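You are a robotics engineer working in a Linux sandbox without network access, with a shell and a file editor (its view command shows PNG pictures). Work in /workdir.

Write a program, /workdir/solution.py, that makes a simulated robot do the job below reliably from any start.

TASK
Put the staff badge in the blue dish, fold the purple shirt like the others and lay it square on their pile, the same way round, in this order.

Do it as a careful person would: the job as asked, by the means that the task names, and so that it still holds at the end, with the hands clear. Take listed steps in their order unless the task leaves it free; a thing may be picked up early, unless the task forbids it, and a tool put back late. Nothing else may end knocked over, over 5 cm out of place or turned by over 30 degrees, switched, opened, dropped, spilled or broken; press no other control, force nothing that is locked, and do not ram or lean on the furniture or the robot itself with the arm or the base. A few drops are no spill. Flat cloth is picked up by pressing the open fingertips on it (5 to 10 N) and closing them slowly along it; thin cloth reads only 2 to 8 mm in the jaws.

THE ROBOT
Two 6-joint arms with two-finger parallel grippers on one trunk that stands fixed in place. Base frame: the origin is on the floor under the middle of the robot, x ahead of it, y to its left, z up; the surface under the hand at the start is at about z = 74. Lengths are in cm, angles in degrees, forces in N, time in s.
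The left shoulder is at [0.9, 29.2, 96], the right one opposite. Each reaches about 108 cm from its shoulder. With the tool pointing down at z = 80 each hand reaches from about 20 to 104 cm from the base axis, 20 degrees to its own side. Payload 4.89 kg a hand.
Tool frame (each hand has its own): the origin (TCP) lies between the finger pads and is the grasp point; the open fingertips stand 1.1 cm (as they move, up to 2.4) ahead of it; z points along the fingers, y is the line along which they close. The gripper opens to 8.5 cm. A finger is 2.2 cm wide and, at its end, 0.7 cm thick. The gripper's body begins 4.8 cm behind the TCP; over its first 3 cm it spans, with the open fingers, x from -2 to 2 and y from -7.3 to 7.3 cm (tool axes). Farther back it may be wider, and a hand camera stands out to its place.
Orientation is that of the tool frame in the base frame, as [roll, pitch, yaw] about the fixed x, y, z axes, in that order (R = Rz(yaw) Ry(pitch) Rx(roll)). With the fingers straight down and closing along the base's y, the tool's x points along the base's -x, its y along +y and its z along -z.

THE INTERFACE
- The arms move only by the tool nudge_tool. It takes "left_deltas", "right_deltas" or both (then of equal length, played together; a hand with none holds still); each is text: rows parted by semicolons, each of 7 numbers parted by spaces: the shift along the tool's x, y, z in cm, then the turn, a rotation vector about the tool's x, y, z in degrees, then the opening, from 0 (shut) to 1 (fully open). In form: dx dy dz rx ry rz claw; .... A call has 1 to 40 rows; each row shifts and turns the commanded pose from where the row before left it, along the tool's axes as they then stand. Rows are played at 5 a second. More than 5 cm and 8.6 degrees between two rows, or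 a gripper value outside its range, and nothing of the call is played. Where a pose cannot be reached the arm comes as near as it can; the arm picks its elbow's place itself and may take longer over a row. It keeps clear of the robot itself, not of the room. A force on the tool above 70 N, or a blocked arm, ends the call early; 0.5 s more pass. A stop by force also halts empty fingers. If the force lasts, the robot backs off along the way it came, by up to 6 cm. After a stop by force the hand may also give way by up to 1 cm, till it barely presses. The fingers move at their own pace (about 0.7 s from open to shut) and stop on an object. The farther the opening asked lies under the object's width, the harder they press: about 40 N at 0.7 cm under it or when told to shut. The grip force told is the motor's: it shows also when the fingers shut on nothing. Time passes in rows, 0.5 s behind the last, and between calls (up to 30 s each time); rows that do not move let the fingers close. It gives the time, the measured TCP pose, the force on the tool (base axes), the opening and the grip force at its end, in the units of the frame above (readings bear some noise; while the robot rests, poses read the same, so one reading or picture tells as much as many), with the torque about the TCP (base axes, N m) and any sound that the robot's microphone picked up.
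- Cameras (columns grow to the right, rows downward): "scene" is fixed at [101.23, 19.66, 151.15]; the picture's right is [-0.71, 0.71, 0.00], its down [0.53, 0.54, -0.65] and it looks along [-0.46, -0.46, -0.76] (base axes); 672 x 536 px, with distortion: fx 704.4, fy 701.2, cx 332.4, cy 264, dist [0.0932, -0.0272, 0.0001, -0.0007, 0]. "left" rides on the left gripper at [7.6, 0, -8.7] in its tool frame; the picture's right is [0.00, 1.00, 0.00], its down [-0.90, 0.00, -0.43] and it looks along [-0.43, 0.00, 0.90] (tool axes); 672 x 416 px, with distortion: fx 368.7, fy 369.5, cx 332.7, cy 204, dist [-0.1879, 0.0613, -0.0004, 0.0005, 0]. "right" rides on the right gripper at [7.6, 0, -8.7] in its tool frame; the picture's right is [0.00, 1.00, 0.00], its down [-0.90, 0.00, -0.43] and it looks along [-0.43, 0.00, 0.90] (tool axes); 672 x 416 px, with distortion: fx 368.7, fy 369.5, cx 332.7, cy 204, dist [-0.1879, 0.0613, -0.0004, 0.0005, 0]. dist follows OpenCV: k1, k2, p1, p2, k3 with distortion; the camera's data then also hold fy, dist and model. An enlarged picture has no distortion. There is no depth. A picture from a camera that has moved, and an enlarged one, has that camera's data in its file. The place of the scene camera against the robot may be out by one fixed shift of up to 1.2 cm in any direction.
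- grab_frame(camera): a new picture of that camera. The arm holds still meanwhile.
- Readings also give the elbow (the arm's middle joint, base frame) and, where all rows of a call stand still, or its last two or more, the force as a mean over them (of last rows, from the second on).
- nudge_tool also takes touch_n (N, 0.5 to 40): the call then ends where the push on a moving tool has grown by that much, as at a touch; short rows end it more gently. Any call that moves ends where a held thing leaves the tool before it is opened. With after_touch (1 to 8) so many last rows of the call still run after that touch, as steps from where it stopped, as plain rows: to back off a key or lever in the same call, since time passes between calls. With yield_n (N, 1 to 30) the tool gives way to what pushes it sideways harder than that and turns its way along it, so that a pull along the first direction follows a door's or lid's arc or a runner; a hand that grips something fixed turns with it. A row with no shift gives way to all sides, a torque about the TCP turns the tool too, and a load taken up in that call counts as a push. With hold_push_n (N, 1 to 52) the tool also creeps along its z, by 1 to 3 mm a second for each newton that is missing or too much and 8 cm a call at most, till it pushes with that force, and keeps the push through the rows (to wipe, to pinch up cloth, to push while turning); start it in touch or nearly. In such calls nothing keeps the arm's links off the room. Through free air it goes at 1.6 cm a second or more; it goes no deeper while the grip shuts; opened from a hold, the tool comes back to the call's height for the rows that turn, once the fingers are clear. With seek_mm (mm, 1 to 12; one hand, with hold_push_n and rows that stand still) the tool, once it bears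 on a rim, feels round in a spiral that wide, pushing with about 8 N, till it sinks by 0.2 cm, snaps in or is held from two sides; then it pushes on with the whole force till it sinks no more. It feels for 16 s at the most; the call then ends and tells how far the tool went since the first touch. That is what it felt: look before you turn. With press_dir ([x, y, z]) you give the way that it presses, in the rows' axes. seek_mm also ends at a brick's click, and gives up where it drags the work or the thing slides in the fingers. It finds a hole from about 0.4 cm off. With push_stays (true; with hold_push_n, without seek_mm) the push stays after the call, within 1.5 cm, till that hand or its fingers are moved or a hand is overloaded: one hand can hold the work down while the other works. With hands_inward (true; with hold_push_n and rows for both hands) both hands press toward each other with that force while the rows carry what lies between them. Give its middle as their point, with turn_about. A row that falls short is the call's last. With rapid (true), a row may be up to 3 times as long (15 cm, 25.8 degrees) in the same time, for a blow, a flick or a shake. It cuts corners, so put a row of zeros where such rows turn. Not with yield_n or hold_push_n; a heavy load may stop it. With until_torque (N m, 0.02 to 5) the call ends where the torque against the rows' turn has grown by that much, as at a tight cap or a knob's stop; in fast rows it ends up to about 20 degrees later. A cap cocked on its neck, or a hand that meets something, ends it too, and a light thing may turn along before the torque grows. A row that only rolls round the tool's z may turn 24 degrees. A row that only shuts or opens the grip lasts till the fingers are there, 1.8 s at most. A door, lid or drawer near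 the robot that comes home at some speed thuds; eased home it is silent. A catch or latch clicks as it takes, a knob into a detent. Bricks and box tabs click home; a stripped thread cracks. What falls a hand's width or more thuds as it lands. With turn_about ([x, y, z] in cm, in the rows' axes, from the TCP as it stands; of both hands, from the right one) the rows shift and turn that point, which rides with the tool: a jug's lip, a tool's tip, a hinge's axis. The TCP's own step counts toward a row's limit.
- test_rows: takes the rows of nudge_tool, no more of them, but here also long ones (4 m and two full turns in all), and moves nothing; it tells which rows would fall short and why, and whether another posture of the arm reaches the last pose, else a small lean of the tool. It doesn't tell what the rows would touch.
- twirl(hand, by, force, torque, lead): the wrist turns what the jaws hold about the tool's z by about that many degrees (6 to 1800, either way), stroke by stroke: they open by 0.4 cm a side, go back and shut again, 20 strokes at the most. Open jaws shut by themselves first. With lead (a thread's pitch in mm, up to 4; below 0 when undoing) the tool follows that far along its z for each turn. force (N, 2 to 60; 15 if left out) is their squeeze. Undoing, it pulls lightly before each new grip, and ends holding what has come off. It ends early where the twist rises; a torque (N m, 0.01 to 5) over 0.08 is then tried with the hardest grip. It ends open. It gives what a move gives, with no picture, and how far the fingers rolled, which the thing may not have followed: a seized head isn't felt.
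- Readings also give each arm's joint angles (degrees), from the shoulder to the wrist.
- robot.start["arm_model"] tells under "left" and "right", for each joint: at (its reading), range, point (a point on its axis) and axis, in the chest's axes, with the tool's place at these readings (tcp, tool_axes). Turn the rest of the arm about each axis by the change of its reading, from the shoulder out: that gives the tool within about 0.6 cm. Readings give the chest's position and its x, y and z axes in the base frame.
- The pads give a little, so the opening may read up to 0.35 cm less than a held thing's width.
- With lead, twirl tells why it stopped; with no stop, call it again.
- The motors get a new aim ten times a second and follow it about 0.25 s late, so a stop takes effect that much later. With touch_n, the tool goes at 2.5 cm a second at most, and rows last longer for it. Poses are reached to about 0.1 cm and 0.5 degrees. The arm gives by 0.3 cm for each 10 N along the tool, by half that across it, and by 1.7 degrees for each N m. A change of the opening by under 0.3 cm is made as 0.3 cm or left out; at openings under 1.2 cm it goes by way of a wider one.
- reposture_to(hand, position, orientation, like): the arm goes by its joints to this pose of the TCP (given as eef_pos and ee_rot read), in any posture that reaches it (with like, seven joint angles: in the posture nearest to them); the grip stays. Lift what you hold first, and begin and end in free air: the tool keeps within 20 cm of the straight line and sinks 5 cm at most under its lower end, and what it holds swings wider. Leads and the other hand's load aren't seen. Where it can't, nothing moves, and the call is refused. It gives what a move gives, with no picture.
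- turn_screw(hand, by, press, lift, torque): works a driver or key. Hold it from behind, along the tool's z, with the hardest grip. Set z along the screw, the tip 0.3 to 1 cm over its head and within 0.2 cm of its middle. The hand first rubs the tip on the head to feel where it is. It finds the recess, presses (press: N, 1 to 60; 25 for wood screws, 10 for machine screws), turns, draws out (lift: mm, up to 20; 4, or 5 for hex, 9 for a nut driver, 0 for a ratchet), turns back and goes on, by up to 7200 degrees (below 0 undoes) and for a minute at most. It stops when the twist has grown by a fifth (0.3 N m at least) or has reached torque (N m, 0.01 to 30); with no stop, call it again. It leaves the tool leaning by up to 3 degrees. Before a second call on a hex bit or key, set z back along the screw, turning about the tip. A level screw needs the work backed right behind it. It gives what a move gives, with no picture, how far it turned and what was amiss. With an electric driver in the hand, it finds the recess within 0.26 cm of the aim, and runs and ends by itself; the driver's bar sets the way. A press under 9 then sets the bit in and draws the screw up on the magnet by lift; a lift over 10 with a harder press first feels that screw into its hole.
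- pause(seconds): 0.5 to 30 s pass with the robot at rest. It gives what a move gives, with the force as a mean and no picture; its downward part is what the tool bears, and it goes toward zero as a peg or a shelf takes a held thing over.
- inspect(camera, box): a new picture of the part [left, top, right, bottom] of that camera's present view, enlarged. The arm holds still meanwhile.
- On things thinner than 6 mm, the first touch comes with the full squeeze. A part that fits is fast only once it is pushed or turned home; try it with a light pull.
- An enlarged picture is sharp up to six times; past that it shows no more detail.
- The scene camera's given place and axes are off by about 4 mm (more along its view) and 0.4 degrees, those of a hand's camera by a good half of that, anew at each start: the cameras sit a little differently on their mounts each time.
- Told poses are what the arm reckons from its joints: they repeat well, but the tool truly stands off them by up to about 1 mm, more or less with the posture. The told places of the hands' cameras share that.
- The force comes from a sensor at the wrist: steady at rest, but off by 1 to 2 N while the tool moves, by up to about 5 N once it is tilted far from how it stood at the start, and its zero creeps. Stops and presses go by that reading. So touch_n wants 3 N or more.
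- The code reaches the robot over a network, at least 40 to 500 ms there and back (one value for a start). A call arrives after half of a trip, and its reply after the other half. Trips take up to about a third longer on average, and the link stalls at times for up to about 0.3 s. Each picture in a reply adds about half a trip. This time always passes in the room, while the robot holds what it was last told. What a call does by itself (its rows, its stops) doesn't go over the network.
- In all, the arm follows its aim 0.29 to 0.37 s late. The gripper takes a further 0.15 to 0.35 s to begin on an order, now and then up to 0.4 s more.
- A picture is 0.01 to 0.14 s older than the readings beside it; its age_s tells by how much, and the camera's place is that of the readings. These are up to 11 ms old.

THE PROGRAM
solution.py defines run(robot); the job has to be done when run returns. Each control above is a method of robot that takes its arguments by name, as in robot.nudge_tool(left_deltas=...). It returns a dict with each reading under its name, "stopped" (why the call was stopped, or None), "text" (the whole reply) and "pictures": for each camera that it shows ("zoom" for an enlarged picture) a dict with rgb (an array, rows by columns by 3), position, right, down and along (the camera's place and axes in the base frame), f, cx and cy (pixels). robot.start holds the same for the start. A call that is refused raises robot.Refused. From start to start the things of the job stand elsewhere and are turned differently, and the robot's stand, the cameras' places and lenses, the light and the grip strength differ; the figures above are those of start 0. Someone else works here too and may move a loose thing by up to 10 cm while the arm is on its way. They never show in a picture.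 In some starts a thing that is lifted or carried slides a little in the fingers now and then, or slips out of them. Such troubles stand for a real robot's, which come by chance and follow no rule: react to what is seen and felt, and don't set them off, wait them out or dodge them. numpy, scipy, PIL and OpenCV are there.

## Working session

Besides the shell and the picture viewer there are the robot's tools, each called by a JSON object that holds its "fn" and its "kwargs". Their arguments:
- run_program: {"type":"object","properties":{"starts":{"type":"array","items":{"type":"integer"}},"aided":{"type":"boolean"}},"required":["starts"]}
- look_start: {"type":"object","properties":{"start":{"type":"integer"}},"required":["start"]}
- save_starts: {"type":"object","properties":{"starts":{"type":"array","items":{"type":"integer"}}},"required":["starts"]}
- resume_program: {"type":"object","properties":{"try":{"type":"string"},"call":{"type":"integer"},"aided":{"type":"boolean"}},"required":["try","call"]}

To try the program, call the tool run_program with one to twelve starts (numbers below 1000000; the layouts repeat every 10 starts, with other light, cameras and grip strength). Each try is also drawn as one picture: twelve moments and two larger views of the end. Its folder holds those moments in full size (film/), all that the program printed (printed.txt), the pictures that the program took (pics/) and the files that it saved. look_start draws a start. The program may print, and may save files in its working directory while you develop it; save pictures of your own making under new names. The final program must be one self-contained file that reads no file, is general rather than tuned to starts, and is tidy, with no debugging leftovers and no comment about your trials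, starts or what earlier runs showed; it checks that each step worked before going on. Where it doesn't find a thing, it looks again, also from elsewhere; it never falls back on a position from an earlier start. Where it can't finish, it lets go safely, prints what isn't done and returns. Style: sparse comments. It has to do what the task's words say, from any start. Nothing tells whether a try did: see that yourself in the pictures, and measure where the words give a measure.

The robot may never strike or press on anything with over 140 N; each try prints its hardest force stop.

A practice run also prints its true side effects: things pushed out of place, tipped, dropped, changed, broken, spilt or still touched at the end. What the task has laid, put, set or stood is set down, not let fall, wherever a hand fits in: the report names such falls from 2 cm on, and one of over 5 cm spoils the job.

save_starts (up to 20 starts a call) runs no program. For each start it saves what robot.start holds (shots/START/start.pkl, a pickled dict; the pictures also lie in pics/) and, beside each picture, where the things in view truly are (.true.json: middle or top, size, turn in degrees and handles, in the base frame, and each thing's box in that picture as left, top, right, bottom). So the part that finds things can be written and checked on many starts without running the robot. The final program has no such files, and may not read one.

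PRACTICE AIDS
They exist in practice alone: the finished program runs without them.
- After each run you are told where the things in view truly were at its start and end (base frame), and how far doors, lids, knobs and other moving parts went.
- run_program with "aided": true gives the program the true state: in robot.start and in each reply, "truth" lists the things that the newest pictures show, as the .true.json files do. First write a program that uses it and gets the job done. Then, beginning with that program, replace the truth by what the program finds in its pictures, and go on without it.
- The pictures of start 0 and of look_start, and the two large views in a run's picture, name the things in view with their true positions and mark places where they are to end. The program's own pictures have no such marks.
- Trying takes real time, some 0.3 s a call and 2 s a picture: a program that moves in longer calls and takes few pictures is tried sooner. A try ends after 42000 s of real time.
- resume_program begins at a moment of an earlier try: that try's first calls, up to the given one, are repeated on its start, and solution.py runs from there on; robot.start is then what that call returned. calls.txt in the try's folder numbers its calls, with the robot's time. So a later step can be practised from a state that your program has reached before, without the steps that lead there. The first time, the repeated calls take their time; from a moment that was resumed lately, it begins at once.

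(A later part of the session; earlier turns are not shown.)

{"fn": "run_program", "kwargs": {"starts": [0,1,3,8], "aided": true}}

```text
start 0: the program ran to its end; ended at 58 s after 34 calls; force stops 0; side effects: ws tee is still touched; picture: runs/011_start0/film.png
truly, at the start (base frame, cm): staff badge middle [69.8, -3.2, 74.8], turned -46.0 degrees; dish top [75.6, -47.1, 74.4], turned -110.0 degrees; purple work shirt middle [84.8, -19.8, 77.7], its own corners (two of the hem, then the upper outer ends) [[75.0, -23.8, 74.2], [84.3, -16.5, 74.3], [75.7, -8.5, 74.1], [80.0, -25.5, 74.1]], the middle of its top edge [95.5, -9.6, 74.2], 14% lying open; blue dish middle [75.6, -47.1, 75.2], turned -110.0 degrees; folded purple shirt middle [79.7, 28.9, 76.9], turned -89.0 degrees; folded purple shirt middle [81.5, 28.2, 74.9], turned -91.0 degrees
truly, at the end (base frame, cm): staff badge middle [75.1, -46.6, 75.2], turned -110.0 degrees; dish top [75.6, -47.1, 74.4], turned -110.0 degrees; purple work shirt middle [68.0, -7.5, 135.9], its own corners (two of the hem, then the upper outer ends) [[66.3, -16.0, 100.9], [73.4, -4.2, 122.2], [65.6, -6.8, 166.9], [74.3, -5.7, 109.8]], the middle of its top edge [61.3, -1.6, 142.5], 7% lying open
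#7 t13 r38 survey 74.1 60.0 -58.0 77.2 ((79.1 29.0) 35.5 28.5 0.0 0.9) (84.3 -19.3) || l (71.4 28.8 117.7) w8.51 F(0.7 0.0 0.2) | r (60.3 -21.0 126.9) w8.51 F(0.6 -0.2 -0.2)
#10 t18 r55 badge ((69.7 -3.5) 5.8 3.4 -46.8 1.0) 30 || l (71.4 28.7 117.7) w8.51 F(0.4 0.2 0.0) | r (63.7 3.5 87.2) w6.64 F(0.0 -1.2 -0.1)
#18 t29 r94 dish ((75.0 -46.7) 12.3 9.0 -20.3 1.0) None (78.0 -38.9 86.7) || l (71.4 28.7 117.7) w8.51 F(0.7 0.7 0.8) | r (78.0 -38.9 86.7) w3.39 F(-0.8 0.6 -0.7)
#23 t37 r119 placed ((74.8 -46.9) 5.5 3.4 69.8 1.0) ((75.3 -47.4) 11.9 9.1 -20.6 1.0) || l (71.4 28.8 117.7) w8.51 F(1.0 0.7 0.1) | r (78.2 -38.3 87.8) w8.51 F(-1.5 0.1 -1.0)
#25 t40 r128 lobes ((78.8 -10.5)) (78.1 -9.4) || l (71.4 28.7 117.7) w8.51 F(0.7 0.4 -0.2) | r (74.0 -11.3 113.8) w8.51 F(-0.3 1.3 0.3)
#33 t58 r725 tips ((66.8 -16.2 100.7)) || l (43.7 5.9 118.8) w8.51 F(2.3 -0.1 0.1) | r (66.1 -7.3 169.9) w0.36 F(2.6 -2.8 -1.9)
    true own ((66.4 -15.9 100.9) (73.4 -4.1 122.2) (65.6 -6.8 166.9) (74.2 -5.5 109.8)) neck (61.2 -1.6 142.5) top 172.8
#34 t58 r733 failed || l (43.7 5.9 118.8) w8.51 F(2.3 -0.1 0.1) | r (66.1 -7.3 169.9) w0.36 F(2.6 -2.8 -1.9)

start 1: the program crashed; ended at 98 s after 55 calls; force stops 0; side effects: none; picture: runs/011_start1/film.png
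truly, at the start (base frame, cm): staff badge middle [70.0, 4.0, 74.8], turned -5.0 degrees; dish top [75.1, -51.5, 74.4], turned -85.0 degrees; purple work shirt middle [84.8, -19.8, 77.7], its own corners (two of the hem, then the upper outer ends) [[75.0, -23.8, 74.2], [84.3, -16.5, 74.3], [75.7, -8.5, 74.1], [80.0, -25.5, 74.1]], the middle of its top edge [95.5, -9.6, 74.2], 14% lying open; blue dish middle [75.1, -51.5, 75.2], turned -85.0 degrees; folded purple shirt middle [79.7, 28.9, 76.9], turned -89.0 degrees; folded purple shirt middle [81.5, 28.2, 74.9], turned -91.0 degrees
truly, at the end (base frame, cm): staff badge middle [70.0, 4.0, 74.8], turned -5.0 degrees; dish top [75.1, -51.5, 74.4], turned -85.0 degrees; purple work shirt middle [84.8, -19.8, 77.7], its own corners (two of the hem, then the upper outer ends) [[75.0, -23.8, 74.2], [84.3, -16.5, 74.3], [75.7, -8.5, 74.1], [80.0, -25.5, 74.1]], the middle of its top edge [95.5, -9.6, 74.2], 14% lying open; folded purple shirt middle [79.7, 28.9, 76.9], turned -89.0 degrees; folded purple shirt middle [81.5, 28.2, 74.9], turned -91.0 degrees
#7 t12 r38 survey 74.0 60.1 -58.8 76.8 ((79.5 28.9) 36.0 28.7 0.0 0.9) (84.7 -19.8) || l (71.3 28.4 117.3) w8.51 F(-0.5 0.2 -0.1) | r (60.4 -21.0 126.9) w8.51 F(0.5 -0.8 0.1)
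Traceback (most recent call last):
  File "solution.py", line 794, in run
    j.stow_badge(j.survey())
    ~~~~~~~~~~~~^^^^^^^^^^^^
  File "solution.py", line 561, in stow_badge
    raise Trouble("the badge is not in the dish")
<run_path>.Trouble: the badge is not in the dish

start 3: the program ran to its end; ended at 132 s after 73 calls; force stops 0; side effects: none; picture: runs/011_start3/film.png
truly, at the start (base frame, cm): staff badge middle [76.8, -11.8, 74.8], turned -6.0 degrees; dish top [90.5, -54.2, 74.4], turned -88.0 degrees; purple work shirt middle [89.8, -34.8, 77.7], its own corners (two of the hem, then the upper outer ends) [[80.0, -38.8, 74.2], [89.3, -31.5, 74.3], [80.7, -23.5, 74.1], [85.0, -40.5, 74.1]], the middle of its top edge [100.5, -24.6, 74.2], 14% lying open
truly, at the end (base frame, cm): staff badge middle [90.2, -55.3, 75.2], turned -88.0 degrees; dish top [90.5, -54.2, 74.4], turned -88.0 degrees; purple work shirt middle [71.5, -28.0, 72.0], its own corners (two of the hem, then the upper outer ends) [[64.2, -12.7, 75.9], [85.2, -42.0, 75.8], [67.9, -35.9, 57.7], [64.2, -10.9, 71.7]], the middle of its top edge [63.0, -28.0, 54.4], 25% lying open
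-15.2 100.4) (70.6 -0.2 122.1) (65.4 -6.7 166.3) (73.5 -2.1 109.6)) neck (59.7 -2.9 142.6) top 172.5
#45 t79 r844 catch (74.1 -4.1 107.3) -28.4 (-0.3 -0.5 0.5) || l (67.2 -0.5 116.3) w8.47 F(-0.6 -0.9 -0.4) | r (66.0 -7.0 169.9) w0.47 F(-4.1 5.9 4.7)
#49 t89 r1094 span 64.1 || l (76.8 8.2 134.0) w0.25 F(-0.5 -4.9 -0.6) | r (76.8 -57.5 133.9) w0.47 F(-2.8 8.0 2.7)
    true own ((78.9 -4.9 87.4) (76.5 -48.8 87.6) (74.8 -56.5 131.2) (74.4 8.2 133.8)) neck (72.6 -25.6 128.3) top 138.8
#51 t92 r1162 hem down || l (56.8 7.5 118.0) w0.25 F(0.0 -3.6 0.2) | r (56.8 -56.6 118.1) w0.47 F(-3.3 6.9 3.8)
    true own ((58.5 -4.9 70.7) (56.6 -49.1 71.3) (54.8 -55.6 115.3) (54.4 7.5 117.8)) neck (51.8 -25.5 111.4) top 122.4
#57 t103 r1347 hem {left:(-7.9 1.8), right:(-25.7 1.2)} || l (48.8 -9.7 91.3) w8.28 F(0.0 -0.9 0.9) | r (48.8 -39.6 91.3) w8.47 F(-1.6 2.9 2.3)
    true own ((62.9 -5.0 73.4) (66.2 -51.2 74.7) (92.3 -46.9 75.9) (96.1 -3.1 78.2)) neck (88.8 -25.5 74.6) top 82.0
#59 t107 r1355 under || l (65.6 -7.9 74.8) w8.28 F(-1.4 -1.3 0.5) | r (65.8 -25.7 75.5) w8.47 F(-3.5 4.7 5.1)
    true own ((62.9 -5.0 73.4) (66.2 -51.2 74.7) (92.3 -46.9 75.9) (96.1 -3.1 78.2)) neck (88.8 -25.5 74.6) top 82.0
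#61 t110 r1413 edge grasp || l (64.2 -7.9 74.5) w0.29 F(-1.3 -1.5 0.7) | r (64.2 -25.8 74.4) w0.25 F(-2.2 4.7 5.8)
    true own ((62.2 -5.6 73.9) (66.2 -51.2 74.7) (92.3 -46.8 75.9) (96.0 -3.1 78.2)) neck (88.8 -25.5 74.6) top 82.0
#63 t114 r1513 hem hang || l (68.6 -15.9 140.9) w0.29 F(-0.7 -1.4 0.1) | r (68.8 -33.8 141.0) w0.25 F(-3.1 3.7 3.6)
    true own ((66.6 -13.3 141.2) (64.5 -41.7 118.6) (75.0 -31.6 76.4) (73.0 -10.5 85.4)) neck (72.5 -28.6 74.5) top 142.2
#65 t117 r1562 collar down || l (57.9 -15.7 126.0) w0.29 F(-0.9 -0.8 0.1) | r (57.9 -33.7 126.0) w0.25 F(-3.1 4.5 3.9)
    true own ((55.9 -13.2 126.3) (54.7 -41.6 103.5) (65.6 -33.2 61.2) (63.9 -11.2 72.7)) neck (62.5 -28.9 59.5) top 127.3
#67 t122 r1637 collar laid || l (94.9 -15.7 102.2) w0.29 F(-1.2 -1.2 -0.1) | r (94.9 -33.5 102.1) w0.25 F(-1.9 4.4 3.5)
    true own ((92.8 -13.2 102.4) (89.8 -42.2 80.5) (67.7 -35.3 61.6) (64.6 -11.4 73.7)) neck (61.3 -28.5 58.9) top 103.5
#69 t126 r1728 hem laid || l (68.0 -15.8 75.9) w0.29 F(0.0 -0.5 1.1) | r (68.0 -33.7 76.0) w0.25 F(-1.9 3.2 3.8)
    true own ((64.2 -12.7 75.9) (85.2 -42.0 75.8) (67.9 -35.9 57.7) (64.2 -10.9 71.7)) neck (63.0 -28.0 54.4) top 80.7
#73 t131 r1797 end || l (63.1 -9.8 116.8) w8.51 F(0.4 -0.3 0.6) | r (71.6 -39.7 115.5) w8.51 F(1.0 -0.3 -0.9)

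start 8: the program ran to its end; ended at 100 s after 47 calls; force stops 0; side effects: none; picture: runs/011_start8/film.png
truly, at the start (base frame, cm): staff badge middle [68.3, -11.7, 74.8], turned -20.0 degrees; dish top [80.0, -58.9, 74.4], turned -119.0 degrees; purple work shirt middle [84.8, -29.8, 77.7], its own corners (two of the hem, then the upper outer ends) [[75.0, -33.8, 74.2], [84.3, -26.5, 74.3], [75.7, -18.5, 74.1], [80.0, -35.5, 74.1]], the middle of its top edge [95.5, -19.6, 74.2], 14% lying open; folded purple shirt middle [79.7, 18.9, 76.9], turned -89.0 degrees; folded purple shirt middle [81.5, 18.2, 74.9], turned -91.0 degrees
truly, at the end (base frame, cm): staff badge middle [80.0, -59.0, 75.2], turned -119.0 degrees; dish top [80.0, -58.9, 74.4], turned -119.0 degrees; purple work shirt middle [90.7, -18.9, 76.5], its own corners (two of the hem, then the upper outer ends) [[95.6, 4.9, 75.2], [86.9, -7.0, 79.2], [85.9, -50.4, 75.8], [94.8, 3.0, 77.4]], the middle of its top edge [83.2, -25.9, 74.2], 23% lying open
    WARN #1 right row 0/9 m -4.7 (45.0 -48.5 111.8) (-29.5 -16.8 107.9 91.6 89.8 -29.5) spare 33.5 right -55.2
#7 t16 r47 survey 74.0 59.9 -69.0 77.2 ((79.1 18.5) 35.2 28.7 1.7 0.9) (84.7 -29.7) || l (71.8 18.8 117.5) w8.53 F(0.0 1.2 -0.3) | r (60.4 -21.1 126.9) w8.53 F(1.2 0.0 -0.2)
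#10 t24 r71 badge ((68.6 -11.6) 6.0 3.5 -20.1 1.0) 30 || l (71.8 18.8 117.5) w8.53 F(-0.5 0.4 0.1) | r (59.9 -8.7 87.2) w6.45 F(1.2 -1.4 -1.7)
#16 t37 r112 dish ((79.9 -59.2) 12.3 9.3 -28.9 0.8) None (84.0 -52.0 86.6) || l (71.7 18.8 117.5) w8.53 F(0.2 1.6 -0.6) | r (84.0 -52.0 86.6) w3.41 F(-0.2 -0.1 1.2)
#21 t45 r142 placed ((79.9 -59.3) 5.8 3.5 62.2 1.0) ((79.9 -59.2) 12.3 9.4 -29.1 1.0) || l (71.7 18.9 117.5) w8.53 F(0.1 0.6 -0.8) | r (84.2 -51.3 87.7) w8.53 F(-0.8 -0.1 0.9)
#23 t49 r154 lobes ((79.0 -20.7)) (78.3 -19.6) || l (71.8 18.8 117.5) w8.53 F(-0.1 0.1 0.9) | r (74.5 -21.7 113.7) w8.53 F(-0.1 -0.2 0.1)
#31 t69 r793 tips ((64.7 -16.6 100.6) (75.4 -9.4 106.9)) || l (43.7 5.8 118.7) w8.53 F(2.7 -0.2 2.0) | r (66.4 -7.3 170.0) w0.44 F(2.1 -4.2 -5.9)
    true own ((64.0 -16.1 100.1) (73.5 -3.6 121.5) (66.4 -6.7 166.7) (74.8 -4.8 109.3)) neck (61.3 -2.7 142.0) top 172.6
#34 t73 r920 catch (75.4 -9.4 106.9) -37.8 (0.6 0.8 -0.7) || l (69.0 -4.5 116.1) w8.53 F(2.5 0.1 1.2) | r (66.4 -7.3 170.0) w0.44 F(2.0 -4.5 -6.4)
#38 t83 r1206 span 61.4 || l (71.8 7.5 133.8) w0.83 F(1.8 -8.1 0.0) | r (72.1 -55.5 134.0) w0.44 F(1.1 4.9 -2.6)
    true own ((74.8 10.8 121.7) (69.9 -4.9 138.5) (71.0 -54.0 131.2) (72.6 8.3 134.4)) neck (66.5 -25.3 130.3) top 139.3
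#40 t86 r1340 hem down || l (52.0 6.6 118.1) w0.81 F(1.6 -4.1 1.1) | r (51.9 -54.7 118.1) w0.44 F(1.6 1.3 -2.3)
    true own ((55.1 9.6 105.9) (49.9 -5.3 122.2) (50.8 -53.3 115.2) (52.8 7.3 118.6)) neck (46.7 -25.2 113.2) top 123.6
#46 t98 r1629 hem {left:None, right:None} || l (43.9 -8.9 91.4) w8.53 F(0.1 0.4 1.1) | r (44.5 -39.0 91.8) w8.53 F(1.6 -2.1 -2.3)
    true own ((95.6 4.9 75.2) (86.9 -7.0 79.2) (85.9 -50.4 75.8) (94.8 3.0 77.4)) neck (83.2 -25.9 74.2) top 82.1
#47 t98 r1631 failed || l (43.9 -8.9 91.4) w8.53 F(0.1 0.4 1.1) | r (44.5 -39.0 91.8) w8.53 F(1.6 -2.1 -2.3)
```

```bash
cd /workdir/dev; wc -l *.py; cat core.py
```

```text
  148 base.py
   30 cam.py
    8 chk.py
   10 chk4.py
   30 chk5.py
  172 core.py
   18 dbg.py
   23 e1.py
   16 e2.py
   77 e3.py
  199 e4.py
   28 fake.py
   57 hook.py
  346 job.py
   43 kin.py
    6 mk.py
   17 mont.py
    7 s1.py
   25 t1.py
   26 t2.py
   10 t3.py
   14 up.py
  213 vis.py
   19 x1.py
 1542 total
import math
from collections import namedtuple

import cv2
import numpy as np
from scipy import ndimage
from scipy.spatial.transform import Rotation

HANDS = ("left", "right")
SIDE = {"left": 1, "right": -1}
OTHER = {"left": "right", "right": "left"}
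AHEAD, LEFT, UP = np.eye(3)
JAW = 8.5
CAM_AT = np.array([7.6, 0, -8.7])
CAM_AXES = np.array([[0, 1, 0], [-0.903, 0, -0.43], [-0.43, 0, 0.903]]).T


class Trouble(Exception):
    """A step did not work."""


def vec(*a):
    return np.array(a, float)


def unit(v):
    return np.asarray(v, float) / (np.linalg.norm(v) + 1e-12)


def along(heading):
    return vec(math.cos(math.radians(heading)), math.sin(math.radians(heading)), 0)


def turn(axis, degrees):
    return Rotation.from_rotvec(unit(axis) * degrees, degrees=True).as_matrix()


def down(yaw=0.0, lean=0.0, toward=0.0):
    """Fingers down, turned by yaw about the vertical, their tips leaned toward a heading."""
    return turn(along(toward - 90), lean) @ turn(UP, yaw) @ np.diag([-1.0, 1.0, -1.0])


def facing(heading, lean, roll=0.0):
    """Fingers leaned toward a heading; at roll 0 the jaws are level and the camera is underneath."""
    return down(heading + roll, lean, heading)


def aim(eye, target, fingers=AHEAD):
    """The pose that has the hand camera look from eye at target, the fingers on the given side of the picture."""
    a = unit(target - eye)
    d = unit(fingers - a * (a @ fingers))
    r = Rotation.from_matrix(np.column_stack([np.cross(d, a), d, a]) @ CAM_AXES.T).as_matrix()
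    return eye - r @ CAM_AT, r


def gaze(r, target, distance):
    """The pose of orientation r that shows target above the fingers."""
    return target - r @ (distance * unit(CAM_AXES @ (0, -0.2, 1)) + CAM_AT), r


def reach(opening):
    """How far the fingertips stand ahead of the TCP."""
    return 2.4 - 5.7 * (1 - math.sqrt(1 - (max(0, opening / 2 - 0.62) / 5.7) ** 2))


def tips(point, r, opening=0.0):
    """The pose that has the middle of the fingertips at a point."""
    return point - r[:, 2] * reach(opening), r, opening


def posture(hand, p, r):
    """An arm's joint angles, its spare reach, and how far right its elbow or wrist gets."""
    mirror = vec(1, -SIDE[hand], 1)
    base = vec(6, -42, 96)
    z, x = r[:, 2] * mirror, r[:, 0] * mirror
    w = p * mirror - 24.2 * z - base
    radius = math.sqrt(max(w[0] ** 2 + w[1] ** 2 - 13.4 ** 2, 1e-6))
    q1 = math.degrees(math.atan2(w[1], w[0]) - math.atan2(13.4, radius))
    out, across = along(q1), along(q1 + 90)
    u = unit(np.cross(z, across))
    a, b = radius - 10 * u @ out, w[2] - 10 * u[2]
    span = math.hypot(a, b)
    q3 = math.acos(np.clip((span ** 2 - 42.5 ** 2 - 39.2 ** 2) / (2 * 42.5 * 39.2), -1, 1))
    q2 = math.atan2(a, b) - math.atan2(39.2 * math.sin(q3), 42.5 + 39.2 * math.cos(q3))
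    rest = [q2, q3, q2 + q3 - math.atan2(-u[2], u @ out), math.acos(np.clip(z @ across, -1, 1)),
            math.atan2(np.cross(-u, x) @ z, -u @ x)]
    right = min((base[1] + k * out[1]) * mirror[1] for k in (a, 42.5 * math.sin(q2)))
    return vec(q1, *np.degrees(rest)), 81.7 - span if radius > 6 else -99, right


def margin(hand, pose, wall):
    """Roughly how many cm a pose is clear of the arm's limits and of the wall."""
    q, spare, right = posture(hand, *pose[:2])
    return min(spare - 0.3, right - wall - 8, (159 - q[2]) / 3, (268 - q[3]) / 3, (q[3] + 60) / 3,
               (72 - abs(q[4] - 90)) / 3, (171 - abs(q[5])) / 3)


def turning(hand, start, end):
    """The turn between two poses as a function of progress, rolling the way the wrist allows."""
    (p, r), (q, s) = start[:2], end[:2]
    z = r.T @ s[:, 2]
    swing = unit(np.cross(UP, z)) * math.acos(np.clip(z[2], -1, 1))
    roll = Rotation.from_matrix(Rotation.from_rotvec(-swing).as_matrix() @ r.T @ s).as_rotvec(degrees=True)[2]

    def at(f):
        return r @ Rotation.from_rotvec(swing * f).as_matrix() @ turn(UP, roll * f)

    if abs(roll) > 15:
        wrist = [posture(hand, p + f * (q - p), at(f))[0][5] for f in np.linspace(0, 1, 7)]
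        if np.abs(np.diff(wrist)).max() > 200:
            roll -= math.copysign(360, roll)
    return at, math.hypot(math.degrees(np.linalg.norm(swing)), roll)


class Rig:
    """The robot, moved by legs: dicts of hand -> (position, orientation, opening), None where unchanged."""

    def __init__(self, robot):
        self.robot = robot
        self.take(robot.start)
        self.asked = {h: min(JAW, self.width(h)) if self.width(h) > 1.5 else 0.0 for h in HANDS}

    def take(self, reply):
        self.last = reply
        self.pos = {h: vec(*reply[h + "_eef_pos"]) for h in HANDS}
        self.rot = {h: Rotation.from_euler("xyz", reply[h + "_ee_rot"], degrees=True).as_matrix() for h in HANDS}

    def width(self, hand):
        return self.last[hand + "_grip_width"]

    def force(self, hand):
        return vec(*self.last[hand + "_wrist_force"])

    def tip(self, hand):
        return self.pos[hand] + self.rot[hand][:, 2] * reach(self.width(hand))

    def plan(self, legs, step, spin):
        state = {h: (self.pos[h], self.rot[h], self.asked[h]) for h in HANDS}
        path = {h: [] for h in HANDS if any(h in leg for leg in legs)}
        for leg in legs:
            count, moves = leg.get("rows", 1), {}
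            for h in path:
                goal = tuple(old if new is None else new for old, new in zip(state[h], (*leg.get(h, ()), *[None] * 3)))
                at, angle = turning(h, state[h], goal)
                far = np.linalg.norm(goal[0] - state[h][0])
                count = max(count, math.ceil(far / leg.get("step", step) - 1e-6), math.ceil(angle / spin - 1e-6))
                moves[h], state[h] = (state[h], goal, at), goal
            for h, ((p, _, c), (q, _, d), at) in moves.items():
                path[h] += [(p + f * (q - p), at(f), c + f * (d - c)) for f in np.arange(1, count + 1) / count]
        return path

    def rows(self, hand, poses):
        p, r, rows = self.pos[hand], self.rot[hand], []
        for q, s, opening in poses:
            row = (*r.T @ (q - p), *Rotation.from_matrix(r.T @ s).as_rotvec(degrees=True), np.clip(opening / JAW, 0, 1))
            rows.append(" ".join("%.3f" % v for v in row))
            p, r = q, s
        return "; ".join(rows)

    def go(self, *legs, step=4.5, spin=8.0, **options):
        """Plays the legs; gives the reason if the robot stopped early."""
        path = self.plan(legs, step, spin)
        for i in range(0, max(map(len, path.values())), 40):
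            part = {h: poses[i:i + 40] for h, poses in path.items()}
            self.take(self.robot.nudge_tool(**{h + "_deltas": self.rows(h, v) for h, v in part.items()}, **options))
            self.asked.update({h: poses[-1][2] for h, poses in part.items()})
            if self.last["stopped"]:
                return self.last["stopped"]

    def look(self, camera):
        pic = dict(self.robot.grab_frame(camera=camera)["pictures"][camera], on_hand=camera != "scene")
        return {**pic, **{k: vec(*pic[k]) for k in ("position", "right", "down", "along")}}
```

```bash
cd /workdir/dev; cat vis.py
```

```text
def project(pic, points):
    d = np.asarray(points, float) - pic["position"]
    depth = d @ pic["along"]
    x, y = (d @ pic[k] / np.maximum(depth, 1e-3) for k in ("right", "down"))
    r2 = x * x + y * y
    k1, k2, p1, p2, k3 = pic.get("dist", (0,) * 5)
    gain = 1 + r2 * (k1 + r2 * (k2 + r2 * k3))
    u = pic["f"] * (x * gain + 2 * p1 * x * y + p2 * (r2 + 2 * x * x)) + pic["cx"]
    v = pic.get("fy", pic["f"]) * (y * gain + p1 * (r2 + 2 * y * y) + 2 * p2 * x * y) + pic["cy"]
    return np.where(((depth > 0.5) & (r2 < 1.9))[..., None], np.stack([u, v], -1), -1e3)


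def rays(pic, pixels):
    lens = np.array([[pic["f"], 0, pic["cx"]], [0, pic.get("fy", pic["f"]), pic["cy"]], [0, 0, 1]])
    flat = cv2.undistortPoints(np.asarray(pixels, float).reshape(-1, 1, 2), lens, vec(*pic.get("dist", (0,) * 5)))[:, 0]
    d = flat[:, :1] * pic["right"] + flat[:, 1:] * pic["down"] + pic["along"]
    return d / np.linalg.norm(d, axis=1, keepdims=True)


def colours(pic):
    """Per pixel: log red/green, log blue/green, log brightness, and 1 where the fingers don't hide the view."""
    if "colours" not in pic:
        c = np.log(cv2.GaussianBlur(np.asarray(pic["rgb"], np.float32), (0, 0), 0.7) + 6)
        a, b, light = c[..., 0] - c[..., 1], c[..., 2] - c[..., 1], c.mean(-1)
        dull = (abs(a) < 0.2) & (abs(b) < 0.2)
        dull[:225] = False
        parts, _ = ndimage.label(ndimage.binary_opening(dull, iterations=2))
        low = parts[-4]
        fingers = ndimage.binary_dilation(np.isin(parts, low[low > 0]), iterations=3) & pic.get("on_hand", False)
        pic["colours"] = np.dstack([a, b, light, ~fingers]).astype(np.float32)
    return pic["colours"]


def purple(c):
    return (c[..., 0] > 0.12) & (c[..., 1] > 0.22)


def disc(radius):
    n = int(round(radius))
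    return cv2.getStructuringElement(cv2.MORPH_ELLIPSE, (2 * n + 1, 2 * n + 1))


class TopView:
    """A picture laid flat on a level plane; rows run along x and columns along y."""

    def __init__(self, pic, z, box, scale=4):
        self.pic, self.z, self.scale = pic, z, scale
        self.x, self.y = np.meshgrid(*(np.arange(lo, hi, 1 / scale) for lo, hi in box), indexing="ij")
        uv = project(pic, np.dstack([self.x, self.y, np.full_like(self.x, z)])).astype(np.float32)
        c = cv2.remap(colours(pic), uv[..., 0], uv[..., 1], cv2.INTER_LINEAR)
        self.a, self.b, self.light = c[..., 0], c[..., 1], c[..., 2]
        self.seen = c[..., 3] > 0.9
        self.cloth = purple(c) & self.seen

    def opened(self, mask, cm):
        return cv2.morphologyEx(mask.astype(np.uint8), cv2.MORPH_OPEN, disc(cm * self.scale)) > 0

    def closed(self, mask, cm):
        return cv2.morphologyEx(mask.astype(np.uint8), cv2.MORPH_CLOSE, disc(cm * self.scale)) > 0

    def depth(self, mask):
        return ndimage.distance_transform_edt(mask) / self.scale

    def area(self, mask):
        return mask.sum() / self.scale ** 2

    def points(self, mask):
        return np.column_stack([self.x[mask], self.y[mask]])

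    def best(self, score):
        i = np.unravel_index(np.argmax(score), score.shape)
        return vec(self.x[i], self.y[i])

    def blobs(self, mask, least, most=1e9):
        """Filled regions within an area range, the largest first."""
        parts, _ = ndimage.label(ndimage.binary_fill_holes(mask))
        sizes = np.bincount(parts.ravel())[1:] / self.scale ** 2
        return [parts == i + 1 for i in np.argsort(-sizes) if least <= sizes[i] <= most]

    def whole(self, mask):
        rim = ndimage.binary_dilation(mask, iterations=2)
        return self.seen[rim].mean() > 0.995 and not (rim[[0, -1]].any() or rim[:, [0, -1]].any())

    def box(self, mask):
        """The tightest rectangle round a region; its yaw is that of the longer side."""
        mid, (p, q), angle = cv2.minAreaRect(self.points(mask).astype(np.float32))
        yaw = (angle + (0 if p >= q else 90) + 90) % 180 - 90
        long, short = max(p, q), min(p, q)
        return Box(vec(*mid), long, short, yaw, self.area(mask) / max(long * short, 1e-6))


Box = namedtuple("Box", "mid long short yaw fill")
ROOM = ((35, 125), (-100, 80))


def around(point, half):
    return (point[0] - half, point[0] + half), (point[1] - half, point[1] + half)


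def find_dish(pic, table, box):
    v = TopView(pic, table + 1.8, box, 4 if box[1][1] - box[1][0] > 40 else 10)
    blue = v.closed((v.a < 0.02) & (v.b > 0.3) & (v.b > 0.55 + 0.15 * v.a) & v.seen, 0.6)
    for blob in v.blobs(v.opened(ndimage.binary_fill_holes(blue), 1.0), 60, 190):
        b = v.box(blob)
        if b.fill > 0.8 and b.long < 2 * b.short and v.whole(blob):
            return b


def find_badge(pic, z, box, plain=False):
    """The white block with a green band, its middle at height z."""
    v = TopView(pic, z, box, 5 if box[1][1] - box[1][0] > 40 else 12)
    green = (v.a < -0.12) & (v.b < 0.12) & v.seen
    white = (abs(v.a) < 0.2) & (abs(v.b) < 0.27) & (v.light > np.median(v.light[v.seen]) + 0.22) & v.seen
    found = []
    for blob in v.blobs(v.opened(ndimage.binary_fill_holes(v.closed(green | white, 0.35)), 0.6), 8, 42):
        b = v.box(blob)
        if b.fill > 0.72 and 4.2 < b.long < 8.5 and b.short < 5.8 and (0.03 < green[blob].mean() < 0.5 or plain):
            found.append(b)
    return max(found, key=lambda b: b.fill, default=None)


def find_table(pic, z, sample):
    """The table top's mask, by its colour next to a point on it."""
    v = TopView(pic, z, ROOM)
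    near = (np.hypot(v.x - sample[0], v.y - sample[1]) < 22) & v.seen & ~v.cloth
    a, b = np.median(v.a[near]), np.median(v.b[near])
    top = v.opened((v.a > 0.4 * a) & (v.b < 0.62 * b) & (v.b > b - 0.35) & v.seen, 0.5)
    return v, max(v.blobs(top, 0), key=lambda m: (m & near).sum()) & top


def table_limits(v, top):
    """Where the table's front edge and its right end are."""
    cols = np.flatnonzero(top.sum(0) > 5 * v.scale)
    first = top[:, cols].argmax(0)
    clear = v.seen[np.maximum(first - 4, 0), cols]
    edge = np.percentile(v.x[first[clear], 0], 35)
    rows = np.flatnonzero((v.x[:, 0] > edge + 3) & (v.x[:, 0] < edge + 25) & top.any(1))
    return edge, np.percentile(v.y[0, top[rows].argmax(1)], 15)


def find_garments(pic, table):
    """The pile's rectangle and the middle of the loose shirt."""
    v = TopView(pic, table + 3, ROOM, 3)
    pile = heap = None
    for blob in v.blobs(v.opened(v.cloth, 0.7), 150):
        b = v.box(blob)
        if b.fill > 0.87 and v.whole(blob):
            pile = pile or b
        elif heap is None and b.fill < 0.84:
            heap = v.points(blob).mean(0)
    return pile, heap


def match_height(pics, mid, half, heights):
    """The height at which two pictures agree best about a patch."""
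    scores = []
    for z in heights:
        views = [TopView(p, z, around(mid, half), 3) for p in pics]
        both = views[0].seen & views[1].seen
        marks = [(v.light - cv2.GaussianBlur(v.light, (0, 0), 8))[both] for v in views]
        scores.append(np.corrcoef(*marks)[0, 1] if both.sum() > 200 else -1)
    return heights[int(np.argmax(scores))], max(scores)


def find_lobe(v, blob):
    """The middle of the nearest part that sticks out of a heap."""
    bulk = v.opened(blob, 0.62 * v.depth(blob).max())
    depth = v.depth(blob)
    lobes = v.blobs(v.opened(blob & ~bulk, 1.0), 14)
    spots = [v.points(m & (depth > min(2.6, depth[m].max() - 0.4))).mean(0) for m in lobes]
    return sorted(spots, key=lambda p: p[0])


def outline_tips(pic, axis):
    """Rays through the downward points of a hanging cloth's outline."""
    eye = vec(*pic["position"])
    across = unit(np.cross(UP, vec(*axis, 0) - eye))
    s, z = np.meshgrid(np.arange(-30, 30, 0.25), np.arange(60, 175, 0.25), indexing="ij")
    points = vec(*axis, 0) + s[..., None] * across + z[..., None] * UP
    uv = project(pic, points).astype(np.float32)
    c = cv2.remap(colours(pic), uv[..., 0], uv[..., 1], cv2.INTER_LINEAR)
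    seen = c[..., 3] > 0.9
    parts, count = ndimage.label(ndimage.binary_opening(purple(c) & seen))
    if not count:
        return []
    cloth = parts == 1 + np.argmax(ndimage.sum(z - 60, parts, range(1, count + 1)))
    low = np.where(cloth.any(1), cloth.argmax(1), 10 ** 4)
    tips = []
    for i in np.flatnonzero((low == ndimage.minimum_filter1d(low, 17)) & (low < 10 ** 4)):
        run = np.flatnonzero((low <= low[i] + 2) & (abs(np.arange(len(low)) - i) < 9))
        tip = points[run, low[i]].mean(0)
        if seen[i, max(low[i] - 3, 0)] and all(np.linalg.norm(tip - t) > 2 for t in tips):
            tips.append(tip)
    return [unit(t - eye) for t in tips]


def hanging_tips(pics, axis):
    """Downward points of a hanging cloth that two pictures share, the lowest first."""
    eyes = [vec(*p["position"]) for p in pics]
    pairs = []
    for i, d in enumerate(outline_tips(pics[0], axis)):
        for j, e in enumerate(outline_tips(pics[1], axis)):
            s, t = np.linalg.lstsq(np.column_stack([d, -e]), eyes[1] - eyes[0], rcond=None)[0]
            p, q = eyes[0] + s * d, eyes[1] + t * e
            if np.linalg.norm(p - q) < 2.0 and np.linalg.norm(p[:2] - axis) < 22:
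                pairs.append((np.linalg.norm(p - q), i, j, (p + q) / 2))
    kept = []
    for pair in sorted(pairs, key=lambda k: k[0]):
        if all(pair[1] != k[1] and pair[2] != k[2] for k in kept):
            kept.append(pair)
    return sorted((k[3] for k in kept), key=lambda p: p[2])
```

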